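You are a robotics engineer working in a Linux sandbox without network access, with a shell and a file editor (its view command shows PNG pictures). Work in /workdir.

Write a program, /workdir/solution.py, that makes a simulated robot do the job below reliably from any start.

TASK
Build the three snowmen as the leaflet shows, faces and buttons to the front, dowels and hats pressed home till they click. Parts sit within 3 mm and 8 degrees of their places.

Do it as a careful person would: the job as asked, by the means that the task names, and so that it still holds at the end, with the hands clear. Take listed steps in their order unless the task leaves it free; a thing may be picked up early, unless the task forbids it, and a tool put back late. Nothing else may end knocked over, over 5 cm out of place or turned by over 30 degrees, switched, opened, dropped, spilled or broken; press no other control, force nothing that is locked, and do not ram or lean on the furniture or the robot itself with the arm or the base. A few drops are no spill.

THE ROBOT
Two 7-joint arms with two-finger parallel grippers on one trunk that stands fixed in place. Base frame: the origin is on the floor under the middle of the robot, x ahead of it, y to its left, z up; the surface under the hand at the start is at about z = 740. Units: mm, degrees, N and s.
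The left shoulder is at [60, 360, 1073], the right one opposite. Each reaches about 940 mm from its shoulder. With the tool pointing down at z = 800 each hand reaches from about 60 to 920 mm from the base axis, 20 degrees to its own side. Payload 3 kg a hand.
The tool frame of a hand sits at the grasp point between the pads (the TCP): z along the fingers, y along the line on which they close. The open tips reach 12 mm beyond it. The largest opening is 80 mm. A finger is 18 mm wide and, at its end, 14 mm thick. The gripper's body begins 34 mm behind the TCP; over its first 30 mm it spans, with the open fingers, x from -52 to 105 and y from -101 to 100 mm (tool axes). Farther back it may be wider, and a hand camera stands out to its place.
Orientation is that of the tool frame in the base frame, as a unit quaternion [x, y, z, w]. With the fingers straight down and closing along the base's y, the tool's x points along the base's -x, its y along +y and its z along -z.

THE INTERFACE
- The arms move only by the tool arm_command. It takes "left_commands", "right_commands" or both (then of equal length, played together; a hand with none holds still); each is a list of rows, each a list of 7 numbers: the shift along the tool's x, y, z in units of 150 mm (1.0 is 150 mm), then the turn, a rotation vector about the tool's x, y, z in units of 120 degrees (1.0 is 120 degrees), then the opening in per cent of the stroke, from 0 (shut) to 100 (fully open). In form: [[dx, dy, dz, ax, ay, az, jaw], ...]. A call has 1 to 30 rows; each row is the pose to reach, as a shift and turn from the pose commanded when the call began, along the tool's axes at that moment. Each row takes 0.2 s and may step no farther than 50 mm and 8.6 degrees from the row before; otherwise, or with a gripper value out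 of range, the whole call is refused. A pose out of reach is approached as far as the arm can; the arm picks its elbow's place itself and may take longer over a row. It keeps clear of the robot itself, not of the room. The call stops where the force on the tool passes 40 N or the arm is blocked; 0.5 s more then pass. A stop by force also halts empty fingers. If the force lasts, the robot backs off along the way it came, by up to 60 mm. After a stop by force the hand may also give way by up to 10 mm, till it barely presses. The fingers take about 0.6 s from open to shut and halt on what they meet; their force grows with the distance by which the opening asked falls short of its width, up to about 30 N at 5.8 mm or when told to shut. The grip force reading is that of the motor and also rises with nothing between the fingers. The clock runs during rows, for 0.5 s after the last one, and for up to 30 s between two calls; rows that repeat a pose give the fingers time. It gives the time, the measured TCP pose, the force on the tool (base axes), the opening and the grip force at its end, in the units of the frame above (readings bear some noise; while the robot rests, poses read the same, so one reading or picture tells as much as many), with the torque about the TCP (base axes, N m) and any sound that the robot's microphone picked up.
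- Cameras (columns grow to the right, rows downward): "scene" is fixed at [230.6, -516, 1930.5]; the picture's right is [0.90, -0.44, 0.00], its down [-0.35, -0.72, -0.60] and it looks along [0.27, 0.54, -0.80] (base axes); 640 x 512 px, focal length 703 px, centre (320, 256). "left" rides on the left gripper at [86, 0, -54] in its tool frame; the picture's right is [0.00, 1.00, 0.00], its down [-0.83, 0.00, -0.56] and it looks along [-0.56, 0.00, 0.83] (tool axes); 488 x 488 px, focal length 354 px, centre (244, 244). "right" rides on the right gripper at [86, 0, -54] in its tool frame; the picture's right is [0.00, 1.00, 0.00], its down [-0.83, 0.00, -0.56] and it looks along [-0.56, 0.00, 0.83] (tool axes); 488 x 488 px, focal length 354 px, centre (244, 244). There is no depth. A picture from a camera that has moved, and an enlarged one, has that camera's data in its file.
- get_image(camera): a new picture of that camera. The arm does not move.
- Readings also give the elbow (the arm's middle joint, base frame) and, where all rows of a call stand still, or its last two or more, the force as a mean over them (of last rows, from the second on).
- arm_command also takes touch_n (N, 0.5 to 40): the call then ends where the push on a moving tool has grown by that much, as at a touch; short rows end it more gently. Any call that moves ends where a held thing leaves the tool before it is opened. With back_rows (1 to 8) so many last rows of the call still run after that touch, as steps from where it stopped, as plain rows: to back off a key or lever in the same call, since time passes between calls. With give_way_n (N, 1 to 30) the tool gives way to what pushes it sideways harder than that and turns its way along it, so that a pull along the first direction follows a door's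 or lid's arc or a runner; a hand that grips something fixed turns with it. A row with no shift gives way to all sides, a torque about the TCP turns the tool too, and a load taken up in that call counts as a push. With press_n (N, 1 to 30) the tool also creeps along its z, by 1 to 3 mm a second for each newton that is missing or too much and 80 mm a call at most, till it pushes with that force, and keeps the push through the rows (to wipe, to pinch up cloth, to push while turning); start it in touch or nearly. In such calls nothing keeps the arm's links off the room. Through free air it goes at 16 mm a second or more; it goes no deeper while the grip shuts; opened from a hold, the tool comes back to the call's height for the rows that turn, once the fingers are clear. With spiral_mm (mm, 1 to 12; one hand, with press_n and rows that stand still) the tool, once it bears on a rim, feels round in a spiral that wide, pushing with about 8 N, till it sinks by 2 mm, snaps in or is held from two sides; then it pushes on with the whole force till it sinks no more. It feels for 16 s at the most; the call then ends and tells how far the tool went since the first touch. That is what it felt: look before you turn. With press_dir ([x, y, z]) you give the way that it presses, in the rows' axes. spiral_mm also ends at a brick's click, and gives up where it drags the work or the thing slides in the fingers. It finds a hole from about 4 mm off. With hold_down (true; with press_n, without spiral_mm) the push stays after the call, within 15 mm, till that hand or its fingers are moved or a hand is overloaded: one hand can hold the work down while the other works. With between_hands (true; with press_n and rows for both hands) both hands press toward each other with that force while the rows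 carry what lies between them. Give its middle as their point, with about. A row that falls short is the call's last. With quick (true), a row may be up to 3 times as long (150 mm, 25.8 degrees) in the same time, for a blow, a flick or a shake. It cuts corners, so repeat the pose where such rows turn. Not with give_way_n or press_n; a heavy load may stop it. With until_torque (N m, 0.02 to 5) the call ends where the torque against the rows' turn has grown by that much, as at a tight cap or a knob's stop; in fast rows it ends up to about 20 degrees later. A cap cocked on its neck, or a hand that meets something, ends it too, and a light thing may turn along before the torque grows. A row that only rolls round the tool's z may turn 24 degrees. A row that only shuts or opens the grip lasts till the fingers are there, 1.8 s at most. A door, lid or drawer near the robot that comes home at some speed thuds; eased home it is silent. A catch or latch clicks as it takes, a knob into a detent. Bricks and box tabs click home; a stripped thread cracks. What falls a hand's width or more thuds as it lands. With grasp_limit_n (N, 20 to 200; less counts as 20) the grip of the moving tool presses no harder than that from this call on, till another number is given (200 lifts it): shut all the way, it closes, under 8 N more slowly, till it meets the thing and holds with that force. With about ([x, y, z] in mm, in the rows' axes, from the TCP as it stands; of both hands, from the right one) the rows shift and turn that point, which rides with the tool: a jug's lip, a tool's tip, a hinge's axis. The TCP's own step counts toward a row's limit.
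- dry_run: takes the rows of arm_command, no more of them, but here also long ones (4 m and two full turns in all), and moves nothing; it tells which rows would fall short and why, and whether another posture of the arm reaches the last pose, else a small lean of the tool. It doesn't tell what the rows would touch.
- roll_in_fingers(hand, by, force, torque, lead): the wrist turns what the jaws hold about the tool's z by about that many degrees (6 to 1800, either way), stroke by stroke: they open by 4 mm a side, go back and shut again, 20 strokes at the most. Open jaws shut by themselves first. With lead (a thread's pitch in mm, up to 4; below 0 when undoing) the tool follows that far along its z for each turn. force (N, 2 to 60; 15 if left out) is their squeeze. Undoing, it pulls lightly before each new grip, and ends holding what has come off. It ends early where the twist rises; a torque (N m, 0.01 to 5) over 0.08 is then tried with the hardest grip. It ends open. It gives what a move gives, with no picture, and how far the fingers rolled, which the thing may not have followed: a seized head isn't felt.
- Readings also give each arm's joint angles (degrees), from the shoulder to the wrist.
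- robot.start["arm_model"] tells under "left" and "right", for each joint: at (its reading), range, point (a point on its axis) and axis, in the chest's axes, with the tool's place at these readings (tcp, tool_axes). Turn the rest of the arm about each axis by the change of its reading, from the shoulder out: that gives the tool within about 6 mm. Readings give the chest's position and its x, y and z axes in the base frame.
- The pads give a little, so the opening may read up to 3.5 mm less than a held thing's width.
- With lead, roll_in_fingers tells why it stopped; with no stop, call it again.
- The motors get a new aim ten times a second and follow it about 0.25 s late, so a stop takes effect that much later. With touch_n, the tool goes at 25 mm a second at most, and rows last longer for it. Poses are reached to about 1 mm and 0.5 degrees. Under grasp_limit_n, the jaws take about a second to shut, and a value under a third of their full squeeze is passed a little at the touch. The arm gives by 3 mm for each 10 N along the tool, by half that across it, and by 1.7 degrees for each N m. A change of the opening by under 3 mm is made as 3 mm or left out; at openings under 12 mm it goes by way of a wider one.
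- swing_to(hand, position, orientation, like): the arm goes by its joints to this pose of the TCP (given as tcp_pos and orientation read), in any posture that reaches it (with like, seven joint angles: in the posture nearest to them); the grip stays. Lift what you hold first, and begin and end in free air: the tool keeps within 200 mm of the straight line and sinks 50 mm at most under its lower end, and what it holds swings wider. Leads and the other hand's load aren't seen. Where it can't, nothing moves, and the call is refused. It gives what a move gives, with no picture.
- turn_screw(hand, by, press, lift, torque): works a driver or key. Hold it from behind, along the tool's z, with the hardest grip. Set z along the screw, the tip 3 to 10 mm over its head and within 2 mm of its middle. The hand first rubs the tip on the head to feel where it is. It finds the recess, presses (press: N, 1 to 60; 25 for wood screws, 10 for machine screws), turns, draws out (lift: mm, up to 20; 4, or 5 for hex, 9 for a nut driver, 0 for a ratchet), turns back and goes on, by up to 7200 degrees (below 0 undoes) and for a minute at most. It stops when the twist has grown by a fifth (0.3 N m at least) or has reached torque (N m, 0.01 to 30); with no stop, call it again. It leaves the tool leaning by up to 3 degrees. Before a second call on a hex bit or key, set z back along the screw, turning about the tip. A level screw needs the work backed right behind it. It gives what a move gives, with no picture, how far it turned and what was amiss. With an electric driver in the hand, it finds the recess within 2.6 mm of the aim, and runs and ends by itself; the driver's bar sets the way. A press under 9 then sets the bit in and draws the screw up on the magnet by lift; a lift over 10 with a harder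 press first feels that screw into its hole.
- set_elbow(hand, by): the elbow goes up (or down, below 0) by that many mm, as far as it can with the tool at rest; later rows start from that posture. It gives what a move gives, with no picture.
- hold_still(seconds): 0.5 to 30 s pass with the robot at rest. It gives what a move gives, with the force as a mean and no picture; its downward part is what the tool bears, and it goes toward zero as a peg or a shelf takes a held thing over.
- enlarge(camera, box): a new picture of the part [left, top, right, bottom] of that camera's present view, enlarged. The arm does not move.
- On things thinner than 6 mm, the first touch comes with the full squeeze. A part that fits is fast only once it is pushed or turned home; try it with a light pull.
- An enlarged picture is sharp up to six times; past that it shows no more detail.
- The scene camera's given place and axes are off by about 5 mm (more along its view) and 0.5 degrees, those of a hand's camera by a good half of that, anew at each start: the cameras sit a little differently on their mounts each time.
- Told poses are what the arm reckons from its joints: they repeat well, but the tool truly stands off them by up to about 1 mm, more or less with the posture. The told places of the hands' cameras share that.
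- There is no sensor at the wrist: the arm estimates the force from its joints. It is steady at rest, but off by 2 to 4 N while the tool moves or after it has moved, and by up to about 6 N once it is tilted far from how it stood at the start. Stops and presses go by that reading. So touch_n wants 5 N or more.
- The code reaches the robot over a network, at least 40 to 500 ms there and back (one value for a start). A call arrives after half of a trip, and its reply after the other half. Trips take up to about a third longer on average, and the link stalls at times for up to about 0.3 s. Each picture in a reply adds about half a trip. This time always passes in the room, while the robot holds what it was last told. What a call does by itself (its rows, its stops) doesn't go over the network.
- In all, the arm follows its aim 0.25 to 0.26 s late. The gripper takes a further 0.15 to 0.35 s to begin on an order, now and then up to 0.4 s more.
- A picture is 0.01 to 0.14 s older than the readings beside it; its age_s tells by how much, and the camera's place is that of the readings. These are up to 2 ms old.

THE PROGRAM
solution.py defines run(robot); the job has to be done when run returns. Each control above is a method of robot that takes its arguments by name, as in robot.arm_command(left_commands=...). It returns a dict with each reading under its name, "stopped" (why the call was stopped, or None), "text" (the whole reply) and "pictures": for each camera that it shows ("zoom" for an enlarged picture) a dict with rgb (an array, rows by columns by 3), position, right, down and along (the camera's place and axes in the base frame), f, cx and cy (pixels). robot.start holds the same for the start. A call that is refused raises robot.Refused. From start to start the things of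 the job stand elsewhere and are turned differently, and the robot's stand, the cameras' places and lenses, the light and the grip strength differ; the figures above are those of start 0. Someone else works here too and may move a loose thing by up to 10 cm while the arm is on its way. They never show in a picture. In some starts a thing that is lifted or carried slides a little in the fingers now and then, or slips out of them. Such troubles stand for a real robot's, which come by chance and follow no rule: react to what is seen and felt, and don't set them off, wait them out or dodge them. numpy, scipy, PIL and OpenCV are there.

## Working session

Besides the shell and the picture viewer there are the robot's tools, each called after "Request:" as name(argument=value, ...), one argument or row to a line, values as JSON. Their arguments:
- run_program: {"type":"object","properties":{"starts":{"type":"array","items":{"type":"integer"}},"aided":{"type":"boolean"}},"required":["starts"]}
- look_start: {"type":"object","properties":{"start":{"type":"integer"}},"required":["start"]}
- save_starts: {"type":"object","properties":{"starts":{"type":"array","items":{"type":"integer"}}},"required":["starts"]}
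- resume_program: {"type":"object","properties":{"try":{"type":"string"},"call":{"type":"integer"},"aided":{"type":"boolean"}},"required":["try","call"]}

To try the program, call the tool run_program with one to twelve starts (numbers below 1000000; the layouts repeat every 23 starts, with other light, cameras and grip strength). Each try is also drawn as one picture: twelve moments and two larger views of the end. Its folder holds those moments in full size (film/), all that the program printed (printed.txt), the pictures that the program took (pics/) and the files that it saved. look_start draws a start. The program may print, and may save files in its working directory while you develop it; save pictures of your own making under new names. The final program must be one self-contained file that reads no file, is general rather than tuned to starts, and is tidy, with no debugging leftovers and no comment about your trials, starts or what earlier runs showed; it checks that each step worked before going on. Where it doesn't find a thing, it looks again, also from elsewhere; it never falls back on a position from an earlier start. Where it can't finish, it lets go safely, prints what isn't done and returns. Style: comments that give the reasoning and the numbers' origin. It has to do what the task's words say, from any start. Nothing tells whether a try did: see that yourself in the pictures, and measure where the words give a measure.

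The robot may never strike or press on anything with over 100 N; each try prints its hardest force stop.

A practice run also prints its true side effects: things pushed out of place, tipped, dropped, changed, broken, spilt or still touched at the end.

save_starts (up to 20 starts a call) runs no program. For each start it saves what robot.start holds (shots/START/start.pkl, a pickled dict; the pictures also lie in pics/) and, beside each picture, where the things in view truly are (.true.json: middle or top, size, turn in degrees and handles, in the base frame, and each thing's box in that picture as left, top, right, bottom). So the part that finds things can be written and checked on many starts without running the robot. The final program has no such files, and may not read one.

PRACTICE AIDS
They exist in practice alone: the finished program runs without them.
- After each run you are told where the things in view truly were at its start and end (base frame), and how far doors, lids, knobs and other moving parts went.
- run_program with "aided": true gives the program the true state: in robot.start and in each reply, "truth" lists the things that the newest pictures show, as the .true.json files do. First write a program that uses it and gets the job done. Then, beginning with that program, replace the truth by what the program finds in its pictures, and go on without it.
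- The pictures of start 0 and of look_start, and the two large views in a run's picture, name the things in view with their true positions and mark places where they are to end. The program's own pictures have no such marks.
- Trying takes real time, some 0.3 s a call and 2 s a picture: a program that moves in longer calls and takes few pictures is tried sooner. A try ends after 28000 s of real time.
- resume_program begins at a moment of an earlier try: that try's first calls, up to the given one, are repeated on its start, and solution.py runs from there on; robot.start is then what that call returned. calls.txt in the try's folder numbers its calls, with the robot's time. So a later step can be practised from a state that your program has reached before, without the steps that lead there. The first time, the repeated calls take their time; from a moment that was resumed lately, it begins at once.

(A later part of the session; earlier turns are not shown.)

```bash
cd /workdir && wc -l src/* && ls
```

```text
    26 src/00_head.py
    91 src/a_kin.py
   113 src/b_parts.py
   178 src/c_world.py
   219 src/d_vision.py
   352 src/e_find.py
   293 src/f_arm.py
   248 src/g_plan.py
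   520 src/h_job.py
  2040 total
exp
mk.sh
pics
runs
shots
solution.py
src
src_012
src_014
src_015
start0
tmp
```

```bash
cd /workdir && cat src/h_job.py
```

```text
# ---------------------------------------------------------------- the job

# Places (from the base) over which pictures are taken: first the usual ones, then the rest of the table.
SURVEY = {'left': [(-70, 330), (170, 340), (90, 60), (-170, 110)], 'right': [(70, -290)]}
SEARCH = [(-240, 380), (-240, 100), (-240, -170), (-200, -420), (0, 440), (290, 220), (40, -120), (230, -370)]
PARK = {'left': (400, 480, 1050), 'right': (480, -300, 1050)}     # before each shoulder, out of the other arm's way
ALL_ROUND = np.arange(0, 360, 15)


class Job:
    def __init__(self, robot):
        self.robot, self.bench = robot, Bench()
        self.arms = left, right = Arm(robot, 'left', self.bench), Arm(robot, 'right', self.bench)
        left.other, right.other = right, left
        self.focus = np.zeros(3)        # where the part in question was last known to be

    # ---- arms

    def park(self, arm):
        place = np.array([PARK[arm.side]], float)
        if np.linalg.norm(arm.p - place) > 10:
            (q,), (cost,) = arm.postures(place, hand_axes([180], [0]))
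            if np.isinf(cost):
                raise Trouble(f'the {arm.side} arm cannot park')
            arm.swing(q)

    def arms_for(self, point):
        """The arms, the better one for that place first. Both reach the base and what lies just right of it."""
        return self.arms if self.bench.local(point)[1] > -140 else self.arms[::-1]

    def face(self, point, azimuths, elevations, distances, arms=None, size=10.0, skip=(), toll=None):
        """Brings a camera to look at the point from one of these sides, with a free view of `size` mm round it."""
        bench = self.bench
        for arm in arms or self.arms_for(point):
            self.park(arm.other)
            p, R = arm.camera_poses(point, *grid(azimuths, elevations, distances))
            sight = p + R @ CAMERA_PLACE - point
            runs = np.arange(size + 8, 150, 12)
            cone = np.concatenate([point + unit(sight)[:, None] * runs[:, None],
                                   np.broadcast_to(size * (1 - runs / 220)[:, None], (len(p), len(runs), 1))], axis=2)
            hidden = -np.minimum(bench.room(cone, OBSTACLES), between(cone, bench.balls(skip)))
            cost = np.maximum(hidden, 0) / 2 + (toll(unit(sight)) if toll else 0)
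            cost[~arm.reaches(p, R) | (bench.hand_room(p, R, WIDEST) < 14)] = np.inf
            best = np.argsort(cost)[:min(100, np.isfinite(cost).sum())]
            q, seconds = arm.postures(p[best], R[best])
            if np.isfinite(seconds).any():
                arm.swing(q[(cost[best] + seconds).argmin()])
                return arm
        raise Trouble('no place for the camera')

    # ---- getting to know the bench

    def locate_base(self):
        """The rings in a start picture; where the arms hide them, both hands step to the right till they show."""
        pictures = self.robot.start['pictures']
        for _ in range(3):
            for view in [arm.seen(pictures[arm.side]) for arm in self.arms] + [View(pictures['scene'])]:
                found = find_base(view)
                if found:
                    self.bench.origin, self.bench.axes = found
                    return
            for arm in self.arms[::-1]:
                arm.line(arm.p - 130 * Y)
            pictures = {name: self.robot.get_image(camera=name)['pictures'][name] for name in pictures}
        raise Trouble('the base is not to be seen')

    def calibrate(self, arm):
        """Pictures of the rings from above, from both sides and from near by show how the camera is mounted."""
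        views, spread = [], np.array([-20, 0, 20])
        for azimuth, elevation, distance in (0, 82, 380), (90, 60, 270), (0, 56, 200), (-90, 60, 270), (0, 40, 300), (0, 75, 230):
            middle = self.bench.point(0, 0, BASE_TOP)
            try:
                self.face(middle, azimuth + spread, elevation + spread / 4, [distance], [arm],
                          toll=lambda sight: angle(-sight, direction(azimuth, -elevation)) / 8)
            except Trouble:
                continue
            views.append(arm.view(middle, 115 if views else 170))
            if len(views) == 1:
                self.bench.origin, self.bench.axes = find_base(views[0]) or (self.bench.origin, self.bench.axes)
            result = len(views) >= 4 and calibrate(views, self.bench)
            if result:
                arm.mount, self.bench.origin, self.bench.axes = result
                return
        raise Trouble(f'the {arm.side} camera does not see the rings well enough')

    def survey(self, spot, distance=370):
        point = self.bench.point(*spot, TABLE_TOP + 10)
        arm = self.face(point, ALL_ROUND[::2], (66, 76, 86), [distance], toll=lambda sight: 12 * (1 - sight[:, 2]))
        observe(self.bench, arm.view())

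    # ---- finding a part

    def candidates(self, shape, tolerance):
        """The part itself, or else the unnamed ones of its sort and about its size, the likeliest first."""
        if self.bench.known(shape):
            return [self.bench.known(shape)]
        alike = [other for other in SHAPES.values() if other.kind == shape.kind]
        if shape.is_bead:
            alike = [other for other in BEAD_SHAPES if abs(other.radius - shape.radius) <= tolerance]
        things = [thing for thing in self.bench.things if not thing.named and thing.shape in alike]
        return sorted(things, key=lambda thing: (thing.examined, thing.moves, abs(thing.shape.radius - shape.radius)))

    def find(self, shape):
        """The part, seen from near by; or a bead that may be it, but has to be moved before it can be read."""
        spots = [spot for side in SURVEY.values() for spot in side] + SEARCH
        spots.sort(key=lambda spot: np.linalg.norm(self.bench.local(self.focus)[:2] - spot))
        spots = [tuple(self.bench.local(self.focus)[:2])] + spots
        for looks in range(45):
            things = self.candidates(shape, 2.1 if looks < 4 or spots else 20)
            if things and things[0].examined:
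                self.focus = things[0].p
                return things[0]
            try:
                if things:
                    self.examine(things[0])
                elif spots:
                    self.survey(spots.pop(0), 320)
                else:
                    break
            except Trouble as trouble:
                print(f'While looking for the {shape.name}: {trouble}')
        return None

    def examine(self, thing):
        thing.examined, self.focus = True, thing.p
        if thing.shape.is_bead:
            self.examine_bead(thing)
        elif thing.named and self.bench.engaged(thing):
            self.inspect(thing, self.arms)
        elif thing.pixel > 0.7 or not thing.named:
            # It is looked for anew, as a far picture may have mistaken it.
            arm = self.face(thing.p, ALL_ROUND, (42, 52), (170, 210), size=thing.shape.radius, skip=[thing])
            self.bench.things.remove(thing)
            observe(self.bench, arm.view())
            for seen in self.bench.things:
                if seen.shape.kind == thing.shape.kind and np.linalg.norm(seen.p - thing.p) < 30:
                    seen.examined, seen.moves = True, thing.moves

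    def examine_bead(self, thing):
        """Walks the camera round a bead till its hole and its spots have shown what it is and how it lies."""
        bench, views = self.bench, []
        thing.oriented = False

        def toll(sight):
            """Toward the face if there is a hint of it, and away from the sides seen already."""
            novelty = np.min([85 + 0 * sight[:, 0]] + [angle(sight, view.eye - thing.p) for view in views], axis=0)
            if thing.hint is None:
                return -novelty / 5 + 4 * sight[:, 2]
            return -np.minimum(novelty, 25) / 2 + angle(sight, thing.hint + 0.5 * Z) / 5

        while len(views) < 5 and not thing.oriented:
            arm = self.face(thing.p, ALL_ROUND, (30, 42, 60), (165, 220), size=thing.shape.radius, skip=[thing], toll=toll)
            views.append(arm.view(thing.p, thing.shape.radius + 18))
            views[-1].hide(bench.balls([thing]))
            thing.hint, thing.pixel = None, 0.4
            if read_bead(bench, views, thing, [shape for shape in BEAD_SHAPES if not bench.known(shape)]) < 0.4:
                bench.things.remove(thing)
                observe(bench, arm.view())
                return

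    # ---- carrying a part

    def grasp(self, arm, thing, plan):
        bench, R, rise = self.bench, plan.pick.R, plan.pick.rise * Z
        arm.swing(plan.pick.posture)
        observe(bench, arm.view())
        if thing not in bench.things:
            raise Trouble('it is no longer where it was')
        p = thing.p - R @ plan.hold.p
        if bench.hand_room(p[None], R[None], plan.gap)[0] < -0.8:
            raise Trouble('something is in the way of the fingers')
        arm.line(p + rise, R, jaw=plan.gap)
        arm.feel(p, R, 8)
        landed = np.linalg.norm(arm.p - p) < 3
        if landed and thing.shape.is_soft:
            arm.pinch(plan.width)       # a scarf's 9.5 mm hole squashes with it, and has to take the dowel
        elif landed:
            arm.grip(0)
        else:
            arm.shun(plan.pick.posture)
        # The pads give, so the opening reads up to 3.5 mm less than a hard part's width.
        if not (landed and arm.squeeze > 0.8 and -5.5 < arm.width - plan.width < 3):
            thing.examined, thing.pixel = False, np.inf
            arm.grip(plan.gap)
            arm.line(p + rise, R, jaw=WIDEST)
            raise Trouble('the fingers did not close on it' if landed else 'the hand met something')
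        # The fingers have drawn it to their middle.
        offset = (thing.p - arm.p) @ arm.R
        offset[1] = plan.hold.p[1]
        arm.held, arm.hold = thing, (offset, arm.R.T @ thing.R if thing.shape.is_bead else plan.hold.R)
        arm.gripped, arm.pick = arm.width, plan.pick._replace(p=p)

    def lift(self, arm, rise):
        """Guarded, since a part that sticks on its dowel would take the light base with it."""
        top = arm.aim[0] + rise * Z
        arm.feel(top, force=9) if rise > HOVER else arm.line(top)
        if arm.has_lost() or arm.p[2] < top[2] - 5:
            raise Trouble('it did not come up with the hand')

    def approach(self, arm, destination, gap):
        """Carries the part to over its destination, by the hold it really has."""
        choice = destination(arm, arm.held, Holds(arm.hold[0][None], arm.hold[1][None], 0), gap).best()
        if np.isinf(choice.cost):
            raise Trouble('it cannot be put there as it is held')
        arm.swing(choice.posture)
        if arm.has_lost():
            raise Trouble('it has slipped out')
        return choice

    def gauge_hold(self, arm, view, play=0.9):
        """Measures how the part sits in the fingers. It may have slid down, and sideways by about `play` mm."""
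        thing = arm.held
        shape = thing.shape
        view.hide(self.bench.balls([thing]))

        def fitted(slack, up=Z, drop=0, tilt=0):
            return fit(shape.pieces, thing.p - drop * up, turn(arm.R[:, 1], tilt) @ thing.R, [view], 4.0,
                       slack, align(Z, up), tilt_slack=0.01 if shape.is_bead else 4)

        # One picture shows distance badly, so the hold is trusted unless a slid one fits clearly better.
        best = fitted([0.6 if play else 0.2] * 3)
        if play:
            up_at_pick = arm.R @ arm.pick.R[2]
            ups = [Z, up_at_pick] if angle(up_at_pick, Z) > 15 else [Z]
            starts = product(ups, (0, 6, -6), [0] if shape.is_bead or best.support > 0.6 else (-14, -7, 0, 7, 14))
            slid = max((fitted((play, play, 6), *start) for start in starts), key=lambda result: result.support)
            best = slid if slid.support > best.support + 0.1 else best
        if best.support < 0.3:
            return
        R = best.R
        if shape.is_bead:
            axis, clear = find_hole([view], best.p, shape.radius, R[:, 2], 16)
            # The grasp itself is truer than this measure, unless the bead has turned by some degrees.
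            if clear > 0.5 and angle(axis, R[:, 2]) > 3:
                R = align(R[:, 2], axis) @ R
        thing.p, thing.R = best.p, R
        arm.hold = (thing.p - arm.p) @ arm.R, arm.R.T @ R

    def release(self, arm, gap, rise):
        thing, arm.held = arm.held, None
        arm.line(arm.p, jaw=gap)        # aiming where it is takes the push off before the fingers open
        arm.line(arm.aim[0] + rise * Z, jaw=WIDEST)
        return thing

    def set_down(self, arm, gap):
        bench, thing = self.bench, arm.held
        for _ in range(3):
            choice = self.approach(arm, on_the_table, gap)
            p, R, view = thing.p - choice.rise * Z, thing.R, arm.view()
            self.gauge_hold(arm, view)
            observe(bench, view, thing)
            if bench.hand_room(choice.p[None], choice.R[None], gap, [thing])[0] > 0 and between(
                    carried(thing.shape.balls, p, R)[None], bench.balls([thing]))[0] > 5:
                break
        else:
            raise Trouble('no spot on the table is free')
        p[2] = bench.ground(p) + thing.shape.stand(R)
        arm.feel(*arm.holding(p - 0.7 * Z, R))
        thing.p, self.focus = np.append(thing.p[:2], p[2]), p
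        self.release(arm, gap, choice.rise)
        thing.hint, thing.expected = (thing.R[:, 0], thing.R) if thing.oriented else (None, None)
        thing.examined, thing.pixel, thing.moves = False, np.inf, thing.moves + 1

    # ---- building

    def sight_guide(self, arm, play):
        """Measures the part in the fingers and what it goes onto in one picture, so that the camera's errors cancel.

        Returns the mouth of the socket or the tip of the dowel, and the direction of the way in.
        """
        bench, thing = self.bench, arm.held
        colour = thing.shape.colour
        view = arm.view()
        self.gauge_hold(arm, view, play)
        if thing.shape.kind == 'dowel':
            arm.line(*arm.holding(bench.socket(colour) + (10 - thing.shape.low) * Z, upright(thing.R)))
            view = arm.view(bench.socket(colour) + 5 * Z, 24)
            self.gauge_hold(arm, view, 0)
            view.hide(bench.balls())
            ring = find_socket(view, colour, bench.socket(colour))
            if ring.support < 0.4:
                raise Trouble('its socket is not to be seen')
            return ring.p, Z
        # The scarf has the tip's colour and lies behind it, so the two are measured as one.
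        stack = bench.stack(colour)
        dowel, pieces = stack[0], stack[0].shape.pieces[1:]
        if thing.shape.kind == 'head':
            pieces = pieces + [piece.raised(stack[-1].p[2] - dowel.p[2]) for piece in stack[-1].shape.pieces]
        view.hide(bench.balls([dowel, stack[-1]] if thing.shape.kind == 'head' else [dowel]))
        result = fit(pieces, dowel.p, dowel.R, [view], 4.0, (0.4, 0.4, 0.5), tilt_slack=play, pivot=dowel.shape.low)
        if view.match(pieces, result.p, result.R)[1] < 0.5:
            raise Trouble('its dowel is not to be seen')
        dowel.p, dowel.R = result.p, result.R
        return dowel.p + dowel.shape.high * dowel.R[:, 2], dowel.R[:, 2]

    def enter(self, arm, gap):
        """Brings the held part onto its dowel, or the dowel into its socket."""
        thing = arm.held
        shape, (seat, front) = thing.shape, self.bench.seat(thing.shape)
        # Dowels and hats go in by 7 mm before they bind; the others go deeper than a misjudged hold could feign.
        depth = 6 if shape.clicks else 13
        for play in 0.9, 2.0, 4.0:
            choice = self.approach(arm, on_its_seat, gap)
            mouth, axis = self.sight_guide(arm, play)
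            R = align(Z, axis) @ (front if shape.is_bead else upright(thing.R))
            entry = mouth - shape.low * axis
            arm.line(*arm.holding(entry + max(thing.p[2] - entry[2], 5) * axis, R))
            arm.feel(*arm.holding(entry - depth * axis, R), pace=2)
            if arm.has_lost():
                raise Trouble('it has slipped out')
            if shape.is_soft:
                self.gauge_hold(arm, arm.view())        # it would slide in the light grip before a touch is felt
            # A scarf that has caught on the tip is never lifted off again, as it would pull the base up.
            if self.bench.engaged(thing, 3 if shape.is_soft else depth - 4):
                return
            # It stands on the rim: up again, and a new look.
            arm.line(*arm.holding(entry + (seat[2] + choice.rise - entry[2]) * Z, R))
        raise Trouble('it does not go in')

    def settle(self, arm, gap):
        """Takes an engaged part down to its seat and lets go.

        A dowel has 2 degrees of play in its socket and stays as it is pushed, so each part sets it upright anew.
        """
        thing = arm.held
        shape, (seat, front) = thing.shape, self.bench.seat(thing.shape)
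        R = front if shape.is_bead else upright(thing.R)

        def centre():
            arm.line(*arm.holding(np.append(seat[:2], thing.p[2]), R))

        if shape.clicks:
            centre()
            # The arm yields 0.6 mm for each newton, so a press has to aim well beyond the seat. The second
            # one goes so far that the palm takes over if a dowel slides in the fingers.
            for beyond, force in (20, 20), (45 if shape.kind == 'dowel' else 25, 30):
                if not thing.clicked and not arm.has_lost():
                    thing.clicked = 'snap' in arm.line(*arm.holding(seat - beyond * Z, R), pace=2, touch_n=force)['text']
            centre()
        else:
            arm.feel(*arm.holding(seat - 1.5 * Z, R), force=8, pace=5)
            if thing.p[2] > seat[2] + 3 and not shape.is_soft:
                arm.line(*arm.holding(seat - 6 * Z, R), pace=5, touch_n=16)
        self.release(arm, gap, rise_from(self.bench, shape, seat) + max(0, seat[2] - thing.p[2]))
        thing.p, thing.R, self.focus = seat, R, seat
        for dowel in self.bench.stack(shape.colour)[:1]:
            dowel.p, dowel.R = self.bench.seat(dowel.shape)

    def inspect(self, thing, arms):
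        """Looks whether a part is on its snowman, and how it sits. Returns what is amiss, if anything."""
        bench, shape = self.bench, thing.shape
        (seat, front), stack = bench.seat(shape), [thing] + bench.stack(shape.colour)
        # From some 35 degrees above its front, a part stands against the board and not against the white leaflet.
        arm = self.face(seat, (-20, 0, 20), (25, 35, 45), (170, 220, 280), arms, shape.radius, stack,
                        toll=lambda sight: angle(sight, front[:, 0] + 0.7 * Z) / 6)
        # A scarf may hang anywhere up to the dowel's tip, and askew.
        heights = range(0, 50 if shape.is_soft else 15, 7)
        view = arm.view(seat + heights[-1] / 2 * Z, shape.radius + 16 + heights[-1] / 2)
        view.hide(bench.balls(stack))
        fits = [fit(shape.pieces, seat + up * Z, upright(thing.R), [view], 4.0, (0.7, 0.7, 5), pivot=shape.low,
                    tilt_slack=0.01 if shape.is_bead else 3 + up / 4) for up in heights]
        alike = [view.match(shape.pieces, result.p, result.R)[1] for result in fits]
        best = int(np.argmax([result.support + share - up / 150 for result, share, up in zip(fits, alike, heights)]))
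        if alike[best] < 0.55 or fits[best].support < 0.25:
            bench.things.remove(thing)
            return 'it is not on its snowman'
        thing.p, thing.R = fits[best].p, fits[best].R
        thing.named = thing.oriented = thing.examined = True
        high, turned = thing.p[2] - seat[2], 0.0
        if shape.is_bead:
            # A head's cheeks merge with the scarf and the dowel's tip.
            materials = ('black', 'orange') if shape.kind == 'head' else (shape.colour,)
            score, _, thing.R = read_marks([centred(view, thing)], thing, [shape], (Z, -Z), materials)[0]
            thing.oriented = thing.examined = score > 0.3
            turned = np.linalg.norm(turn_between(thing.R, front)) if thing.oriented else 180
            # Beads slide freely, so one that seems a little high is only misjudged.
            if high < 5:
                thing.p, high = seat, 0.0
        # Well within what the task allows, to leave room for the error of this measure.
        if high > 2.2 or turned > 5:
            return f'it sits {high:.1f} mm high and {turned:.0f} degrees turned'
        return None

    def lean_of(self, hat, arms):
        """How far (mm) a hat is off its socket's axis, seen from above; the parts below it are off by less."""
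        seat, stack = self.bench.seat(hat.shape)[0], [hat] + self.bench.stack(hat.shape.colour)
        arm = self.face(seat, ALL_ROUND, (70, 78, 86), (170, 220), arms, skip=stack, toll=lambda sight: 60 * (1 - sight[:, 2]))
        view = arm.view(seat, hat.shape.radius + 10)
        view.hide(self.bench.balls(stack))
        result = fit(hat.shape.pieces, seat, np.eye(3), [view], 5.0, (5, 5, 0.5))
        if result.support > 0.4:
            hat.p = result.p
        return np.linalg.norm((hat.p - seat)[:2])

    def fault(self, thing, arms):
        """What is amiss with a part on its snowman, if anything. A click tells better than a look that it is home."""
        amiss = None if thing.clicked else self.inspect(thing, arms)
        # Of the 3 mm allowed, one is left for the error of the measure; each try to right it leaves a little less.
        if not amiss and thing.shape.kind == 'hat' and self.lean_of(thing, arms) > 1.8 + 0.25 * thing.moves:
            amiss, thing.moves = 'the snowman leans', thing.moves + 1
        return amiss

    def advance(self, thing):
        """One grasp: the part goes to its seat, or to the table to be taken better."""
        bench, shape = self.bench, thing.shape
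        for arm in self.arms_for(thing.p):
            self.park(arm.other)
            plan = plan_move(arm, thing)
            if plan:
                break
        else:
            thing.examined, thing.pixel, thing.moves = False, np.inf, thing.moves + 1
            self.survey(bench.local(thing.p)[:2], 240)
            raise Trouble('no grasp is free')
        # What is on its dowel already and only sits high or a little turned is put right where it is.
        seat, front = bench.seat(shape)
        turned = np.linalg.norm(turn_between(thing.R, front)) if shape.is_bead else 0
        in_place = bench.engaged(thing) and thing.oriented and turned < 40
        self.grasp(arm, thing, plan)
        if not in_place:
            self.lift(arm, plan.pick.rise)
            if plan.destination is on_the_table:
                return self.set_down(arm, plan.gap)
            self.enter(arm, plan.gap)
        elif shape.is_bead:
            # Raised a little, it doesn't turn the bead below it.
            arm.line(arm.aim[0] + 3 * Z)
            arm.line(*arm.holding(thing.p, front))
        self.settle(arm, plan.gap)
        amiss = self.fault(thing, [arm, arm.other])
        # What should click and hasn't gets a second press, even if it looks to be home.
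        if amiss or shape.clicks and not thing.clicked and not in_place:
            raise Trouble(amiss or 'it has not clicked')
        thing.built = True

    def put_back(self, arm, gap):
        """Takes the part back the way it came."""
        arm.swing(arm.pick.posture)
        arm.feel(arm.pick.p, arm.pick.R)
        self.release(arm, gap, arm.pick.rise)

    def empty_hand(self, arm):
        """After a trouble: notes it if the part has slipped out, and else sets it down."""
        thing, gap = arm.held, arm.gripped + 12
        for way_out in self.set_down, self.put_back, None:
            arm.read(self.robot.hold_still(seconds=1))
            thing.examined, thing.pixel, self.focus = False, np.inf, thing.p
            lost = arm.has_lost()
            if lost or self.bench.engaged(thing) or not way_out:
                if not lost:
                    arm.feel(arm.p - (thing.p[2] - self.bench.ground(thing.p) - thing.shape.stand(thing.R)) * Z)
                self.bench.things.remove(self.release(arm, gap, HOVER))
                return
            try:
                return way_out(arm, gap)
            except Trouble as trouble:
                print(f'While setting down the {thing.shape.name}: {trouble}')

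    def build(self, shape):
        """Brings a part to its seat, or checks that it still sits right. Returns whether it does."""
        bench, troubled = self.bench, False
        for _ in range(12):
            try:
                thing = bench.known(shape)
                if thing and thing.built:
                    amiss = self.fault(thing, self.arms)
                    thing.built = not amiss
                    if amiss:
                        raise Trouble(amiss)
                elif troubled and not thing:
                    # A part that has gone missing may have dropped onto its dowel.
                    thing = Thing(shape, *bench.seat(shape))
                    bench.things.append(thing)
                    thing.built = not self.inspect(thing, self.arms) and not shape.clicks
                thing, troubled = self.find(shape), False
                if not thing:
                    print(f'The {shape.name} is not to be found.')
                    return False
                if not thing.built:
                    self.advance(thing)
                if thing.built:
                    return True
            except Trouble as trouble:
                print(f'The {shape.name}: {trouble}')
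                troubled = True
                for arm in self.arms:
                    if arm.held:
                        self.empty_hand(arm)
        return False

    def work(self):
        self.locate_base()
        for arm in self.arms:
            self.calibrate(arm)
            for spot in SURVEY[arm.side]:
                with suppress(Trouble):
                    self.survey(spot)
        # A part that can't be had is tried once more when the others of its kind are out of the way.
        for kind, colour in product(STEPS, 2 * COLOURS):
            stack = self.bench.stack(colour)
            # A bead is looked at again before it is covered, since it can't be turned after that.
            if len(stack) == STEPS.index(kind) and all(self.build(top.shape) for top in stack[-1:] if top.shape.is_bead):
                self.build(SHAPES[kind, colour])
        for hat in [thing for thing in self.bench.things if thing.built and thing.shape.kind == 'hat']:
            self.build(hat.shape)
        for arm in self.arms:
            self.park(arm)


def run(robot):
    job = Job(robot)
    try:
        job.work()
    except Trouble as trouble:
        print(f'Stopped: {trouble}')
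    built = [thing.shape for thing in job.bench.things if thing.built]
    missing = [shape.name for shape in SHAPES.values() if shape not in built]
    print('Not done: ' + ', '.join(missing) if missing else 'All three snowmen are built.')
```

```bash
cd /workdir && cat src/f_arm.py src/00_head.py
```

```text
# ---------------------------------------------------------------- one arm

class Trouble(Exception):
    """A step went wrong; the job looks again and tries anew."""


class Arm:
    """Moves one arm clear of the bench, and takes pictures with its camera."""

    # Starting postures for the search: three elbow swivels, both wrist bends, three rolls of the hand.
    SEEDS = np.array([(-swivel, 20, swivel, 115, bend, 50, roll)
                      for swivel in (-35, 0, 35) for bend in (-50, 50) for roll in (-165, -45, 75)], float)

    def __init__(self, robot, side, bench):
        self.robot, self.side, self.bench = robot, side, bench
        start = robot.start
        self.chain = Chain(start['arm_model'][side], start['chest position'], start['chest axes'])
        self.limbs = self.limb_spheres()
        self.other = None
        self.mount = np.zeros(6)
        # The open fingers, which are white, show in the lower corners of the hand camera's picture.
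        rgb = start['pictures'][side]['rgb']
        self.white = np.median(np.hstack([rgb[405:425, 2:12], rgb[405:425, 476:486]]).reshape(-1, 3), axis=0)
        self.held = self.hold = None        # the thing in the fingers, and its pose in the tool frame
        self.pick = None                    # where and how it was taken
        self.jaw = self.gripped = WIDEST    # the opening asked for, and that read at the last grasp
        self.shunned = np.zeros((0, 7))     # postures that the robot has refused, or that have led to a bump
        self.read(start)
        self.aim = self.p, self.R

    def limb_spheres(self):
        """Spheres round the links, as (link, spheres in the model's posture); sizes from pictures."""
        points, axes = self.chain.points, self.chain.axes
        shoulder, bend, elbow, wrist, flange = points[[1, 2, 3, 5, 6]]
        forearm = axes[4] * np.sign(axes[4] @ (wrist - elbow))
        back = -self.chain.tool_axes[:, 2]
        return [(2, np.array([(*shoulder + (bend - shoulder) * share, 65) for share in (0.5, 0.75, 1)])),
                (3, np.array([(*elbow + side * axes[3], 62) for side in (-50, 50)]
                             + [(*wrist - run * forearm, 62) for run in (240, 310, 380)])),
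                (4, np.array([(*wrist - run * forearm - side * axes[5], 50)
                              for run, side in ((0, 0), (0, 75), (80, 75), (160, 50))])),
                (5, np.array([(*flange + run * back, 50) for run in (70, 115)]))]

    def spheres(self, q):
        R, t = self.chain.links(q)
        return np.concatenate([carried(balls, t[:, link], R[:, link]) for link, balls in self.limbs], axis=1)

    def body(self):
        """Spheres round the whole arm as it stands now."""
        hand = np.array([(0, y, -70, 50) for y in (-65, 0, 65)] + [(0, 0, -15, 55), (85, 0, -65, 30)], float)
        return np.vstack([self.spheres(self.q)[0], carried(hand, self.p, self.R)])

    def read(self, reply):
        self.p = np.array(reply[self.side + '_tcp_pos'], float)
        self.R = Rotation.from_quat(reply[self.side + '_orientation']).as_matrix()
        self.q = np.array(reply[self.side + '_joint angles'], float)
        self.width, self.squeeze = reply[self.side + '_grip_width'], reply[self.side + '_finger_force']
        if self.held:
            self.held.p, self.held.R = self.p + self.R @ self.hold[0], self.R @ self.hold[1]
        return reply

    def has_lost(self):
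        """The fingers close further once a hard part has left them; a soft one pushes back with about 2 N."""
        return self.squeeze < 0.8 if self.held.shape.is_soft else self.width < self.gripped / 2

    # ---- planning

    def limb_room(self, q):
        """Clearance of the links, less 15 mm since the elbow doesn't follow the plan exactly."""
        balls, others = self.spheres(q), np.vstack([TRUNK, self.other.body(), self.bench.balls([self.held])])
        return np.minimum(self.bench.room(balls), between(balls, others)) - 15

    def clearance(self, q):
        """Clearance of the whole arm and what it holds, in each posture."""
        p, R = self.chain.tool(q)
        hand = carried(np.array([(0, y, -60, 75) for y in (-50, 50)], float), p, R)
        least = [self.limb_room(q), between(hand, np.vstack([TRUNK, self.other.body()])),
                 self.bench.hand_room(p, R, max(self.jaw, self.width), [self.held])]
        if self.held:
            balls = carried(carried(self.held.shape.balls, *self.hold), p, R)
            least += [self.bench.room(balls), between(balls, self.bench.balls([self.held]))]
        return np.min(least, axis=0)

    def reaches(self, p, R):
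        """A quick first test of tool poses, by the wrist, which lies 207 mm behind the TCP.

        It has to be within the 807 mm that the arm's links add up to, and clear of the furniture.
        """
        wrist = p - 207 * R[..., 2]
        room = np.min([box.distance(self.bench.local(wrist)) for box in OBSTACLES], axis=0)
        return (np.linalg.norm(wrist - self.chain.points[1], axis=-1) < 800) & (room > 60)

    def postures(self, p, R, way=()):
        """For each tool pose: a posture that reaches it, and its cost (inf if there is none).

        With `way`, a list of shifts from the poses, the tool has to pass all these places in straight
        moves, and the posture is that at the last. The cost is seconds of travel plus a toll for strained joints.
        """
        chain = self.chain
        wrist = p - 207 * R[:, :, 2] - chain.points[1]
        heading = np.degrees(np.arctan2(wrist[:, 1], wrist[:, 0])) * chain.axes[0, 2]
        seeds = self.SEEDS + heading[:, None, None] * np.eye(7)[0]
        seeds = np.concatenate([seeds, np.broadcast_to(self.q, (len(p), 1, 7))], axis=1)
        pose = np.repeat(np.nonzero(self.reaches(p, R))[0], seeds.shape[1])
        q, toll = seeds[np.unique(pose)].reshape(-1, 7), np.zeros(len(pose))
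        best, cost = np.zeros((len(p), 7)), np.full(len(p), np.inf)
        for i, shift in enumerate([0, *way]):
            if not len(q):
                return best, cost
            q, miss = chain.solve(q, (p + shift)[pose], R[pose], 6 if i else 24, keep=6 if i else 9)
            pose, q, toll = (values[miss < 1] for values in (pose, q, toll))
            if len(q):
                room = self.limb_room(q)
                margin = np.minimum(q - chain.low, chain.high - q)
                strain = (np.maximum(0, 25 - margin) ** 2).sum(axis=1) / 100 + np.maximum(0, 30 - room) / 15
                toll = np.maximum(toll, strain)
                pose, q, toll = (values[room > 0] for values in (pose, q, toll))
        # Postures near the seeds' plain one keep the elbow up and the moves between them short.
        total = toll + np.abs(q - self.q).max(axis=1, initial=0) / 40 + (np.abs(q[:, 2]) + np.abs(q[:, 4]) / 2) / 60
        total += np.maximum(0, np.abs(q[:, 2]) - 75) / 4 + 40 * (cdist(q, self.shunned, 'chebyshev') < 14).sum(axis=1)
        for i in np.argsort(-total):
            best[pose[i]], cost[pose[i]] = q[i], total[i]
        return best, cost

    def swing_room(self, a, b):
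        """Least clearance while the joints go straight from a to b, but for that near a tight start or end."""
        q = np.linspace(a, b, 3 + int(np.abs(b - a).max() / 2))     # 2 degrees move the hand by up to 30 mm
        room = self.clearance(q)
        at_ends, tight = room[[0, -1]], np.minimum(room[1:], room[:-1]) < 30
        if room.min() > 0 and tight.any():
            finer = np.linspace(q[:-1][tight], q[1:][tight], 5)[1:4].reshape(-1, 7)
            q, room = np.vstack([q, finer]), np.append(room, self.clearance(finer))
        # The arm strays from the line by next to nothing at its ends, and the more the farther from them.
        due = (at_ends - 1.5 + 0.5 * cdist(q, [a, b], 'chebyshev')).min(axis=1)
        return room[room < due].min(initial=FAR)

    def detours(self, goal, spread, random):
        """Postures at both ends of a swing and in between, with the tool raised and moved aside by chance."""
        shares = np.vstack([np.zeros((8, 7)), np.ones((8, 7)), random.uniform(0.1, 0.9, (16, 7))])
        q = self.q + (goal - self.q) * shares
        p, R = self.chain.tool(q)
        p += random.normal(0, spread, p.shape) + random.uniform(20, 240, (len(p), 1)) * Z
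        return self.chain.solve(q + random.normal(0, spread / 8, q.shape), p, R, 8, keep=6)[0]

    def route(self, goal, refused=()):
        """The quickest chain of free swings to a posture. Where it finds none, it tries wider and passes closer."""
        random = np.random.default_rng(len(refused))
        nodes, rooms = np.array([self.q, goal]), {}
        for spread, margin in (0, 22), (20, 22), (50, 22), (70, 16), (90, 11), (90, 7), (120, 4):
            if spread:
                nodes = np.vstack([nodes, self.detours(goal, spread, random)])
            room = self.clearance(nodes)
            seconds = 1.5 + cdist(nodes, nodes, 'chebyshev') / 40       # as timed: 40 degrees a second
            seconds[2 + np.nonzero(room[2:] < margin)[0]] = np.inf
            for ends in refused:
                start, end = cdist(ends, nodes, 'chebyshev') < 4
                seconds[np.ix_(end, start)] = np.inf
            # Only the swings of the best chain so far are tested; 60 tests take about a second.
            for _ in range(60):
                before = dijkstra(seconds, indices=1, return_predecessors=True)[1]
                if before[0] < 0:
                    break
                path = [0]
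                while path[-1] != 1:
                    path.append(before[path[-1]])
                for a, b in zip(path, path[1:]):
                    if (a, b) not in rooms:
                        rooms[a, b] = self.swing_room(nodes[a], nodes[b])
                    if rooms[a, b] < margin:
                        seconds[b, a] = np.inf
                        break
                else:
                    return [q for a, b in zip(path, path[1:]) for q in self.split(nodes[a], nodes[b])]
        raise Trouble('no free way for the arm')

    def split(self, a, b):
        """A swing in as many parts as keep the tool within the 200 mm aside and 50 mm down that swing_to allows.

        The robot may also change the tool's lean evenly and not as the joints would; the two have to be alike.
        """
        p, R = self.chain.tool(np.linspace(a, b, 15))
        aside = np.linalg.norm(p - np.linspace(p[0], p[-1], 15), axis=1).max()
        down = p[[0, -1], 2].min() - p[:, 2].min()
        if aside < 170 and down < 35 and angle(R[:, 2], np.linspace(R[0, 2], R[-1, 2], 15)).max() < 4:
            return [b]
        return self.split(a, (a + b) / 2) + self.split((a + b) / 2, b)

    # ---- moving

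    def swing(self, goal):
        """Goes through free air to a posture, by another way if the robot refuses one."""
        refused = []
        while len(refused) < 4:
            for q in self.route(goal, refused):
                (p,), (R,) = self.chain.tool(q)
                try:
                    reply = self.read(self.robot.swing_to(hand=self.side, position=p.tolist(), like=q.tolist(),
                                                          orientation=Rotation.from_matrix(R).as_quat().tolist()))
                except self.robot.Refused:
                    refused.append([self.q, q])
                    break
                self.aim = (self.p, self.R) if reply['stopped'] else (p, R)
                if reply['stopped']:
                    if 'left the tool' not in reply['stopped']:
                        self.shun(goal)
                    raise Trouble(reply['stopped'])
            else:
                return
        self.shun(goal)
        raise Trouble('the robot refuses the way')

    def shun(self, q):
        self.shunned = np.vstack([self.shunned, q])

    def line(self, p, R=None, pace=30.0, jaw=None, **options):
        """Goes straight to a pose by `pace` mm a row at most, there sets the opening if one is given."""
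        p0, R0 = self.aim
        R = R0 if R is None else R
        shift, spin = (p - p0) @ R0, turn_between(R0, R) @ R0
        count = int(min(np.ceil(max(np.linalg.norm(shift) / pace, np.linalg.norm(spin) / 6)), 29))
        steps = [((i + 1) / count, self.jaw) for i in range(count)]
        if jaw is not None or not steps:
            self.jaw = self.jaw if jaw is None else min(jaw, WIDEST)
            steps.append((1, self.jaw))
        rows = [[*(share * shift / 150).tolist(), *(share * spin / 120).tolist(), 100 * float(opening) / WIDEST]
                for share, opening in steps]
        reply = self.read(self.robot.arm_command(**{self.side + '_commands': rows}, **options))
        # Rows count from the pose last commanded; a stop or a press makes that the pose reached.
        self.aim = (self.p, self.R) if reply['stopped'] or 'press_n' in options else (p, R)
        return reply

    def feel(self, p, R=None, force=7, pace=30.0):
        """Goes straight toward a pose till it meets something.

        The force reading jumps by some newtons as a move begins, so a stop far from the goal is tried again.
        """
        last = np.inf
        while True:
            reply = self.line(p, R, pace, touch_n=force)
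            left = np.linalg.norm(self.p - p)
            if not reply['stopped'] or left < 3 or left > last - 1.5 or 'left the tool' in reply['stopped']:
                return reply
            last = left

    def holding(self, p, R):
        """The tool's pose when the part that it holds has this one."""
        tool = R @ self.hold[1].T
        return p - tool @ self.hold[0], tool

    def grip(self, jaw):
        return self.line(self.aim[0], jaw=jaw)

    def pinch(self, width):
        """Grips a soft part lightly. The fingers may overshoot on it; then they open and try again."""
        for _ in range(4):
            replies = [self.grip(jaw) for jaw in (width + 1, 0.91 * width, 0.91 * width)]
            if self.width > 0.9 * width and not replies[-1]['stopped']:
                return

    # ---- looking

    def view(self, point=None, radius=None):
        """A picture from this hand: the whole one, or one enlarged to show `radius` round a point."""
        if point is None:
            reply = self.robot.get_image(camera=self.side)
        else:
            lean = self.R @ turn(Y, -CAMERA_LEAN)
            local = (point - self.p - self.R @ CAMERA_PLACE) @ lean
            half = int(np.clip(354 * (radius + 4) / max(local[2], 1), 42, 244))
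            middle = np.clip(244 + 354 * np.array([local[1], -local[0]]) / max(local[2], 1), half, 488 - half)
            left, top = int(middle[0]) - half, int(middle[1]) - half
            reply = self.robot.enlarge(camera=self.side, box=[left, top, left + 2 * half, top + 2 * half])
        return self.seen(reply['pictures'][self.side if point is None else 'zoom'])

    def seen(self, picture):
        """The camera is placed by the tool's reading, so that the arm's own small errors cancel in a grasp."""
        view = View(dict(picture, position=self.p + self.R @ CAMERA_PLACE), self.mount, self.white)
        for box in fingers(self.width):
            grown = box.middle + (box.grid() - box.middle) * (1 + 1.2 / box.half)
            view.paint(view.robot, self.p + grown @ self.R.T, 1)
        others = self.other.body()
        view.discs(view.robot, others, np.ones(len(others)))
        view.hide(self.bench.balls())
        return view

    def camera_poses(self, point, azimuth, elevation, distance):
        """Tool poses whose camera looks at the point along these headings and dips; both ways up."""
        R = np.concatenate([hand_axes(azimuth + 180, elevation - 90 + CAMERA_LEAN),
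                            hand_axes(azimuth, 90 - elevation + CAMERA_LEAN)])
        sight = np.tile(direction(azimuth, -elevation) * np.reshape(distance, (-1, 1)), (2, 1))
        return point - sight - R @ CAMERA_PLACE, R
"""Builds the three bead snowmen of the leaflet.

Order (the leaflet's): dowels, balls, bellies, scarves, heads, hats, each colour on its own socket.
Every part is found in the hand cameras' pictures, taken with a grasp that a collision model shows
to be free both where the part lies and where it goes, measured again in the fingers, set in place
and checked. A part that lies the wrong way for that is first set down better on a free spot.
Units: mm, degrees, N.
"""
from collections import namedtuple
from contextlib import suppress
from copy import copy
from itertools import product

import cv2
import numpy as np
from scipy.optimize import least_squares
from scipy.sparse.csgraph import dijkstra
from scipy.spatial import ConvexHull
from scipy.spatial.distance import cdist
from scipy.spatial.transform import Rotation

X, Y, Z = np.eye(3)


# ---------------------------------------------------------------- geometry
```

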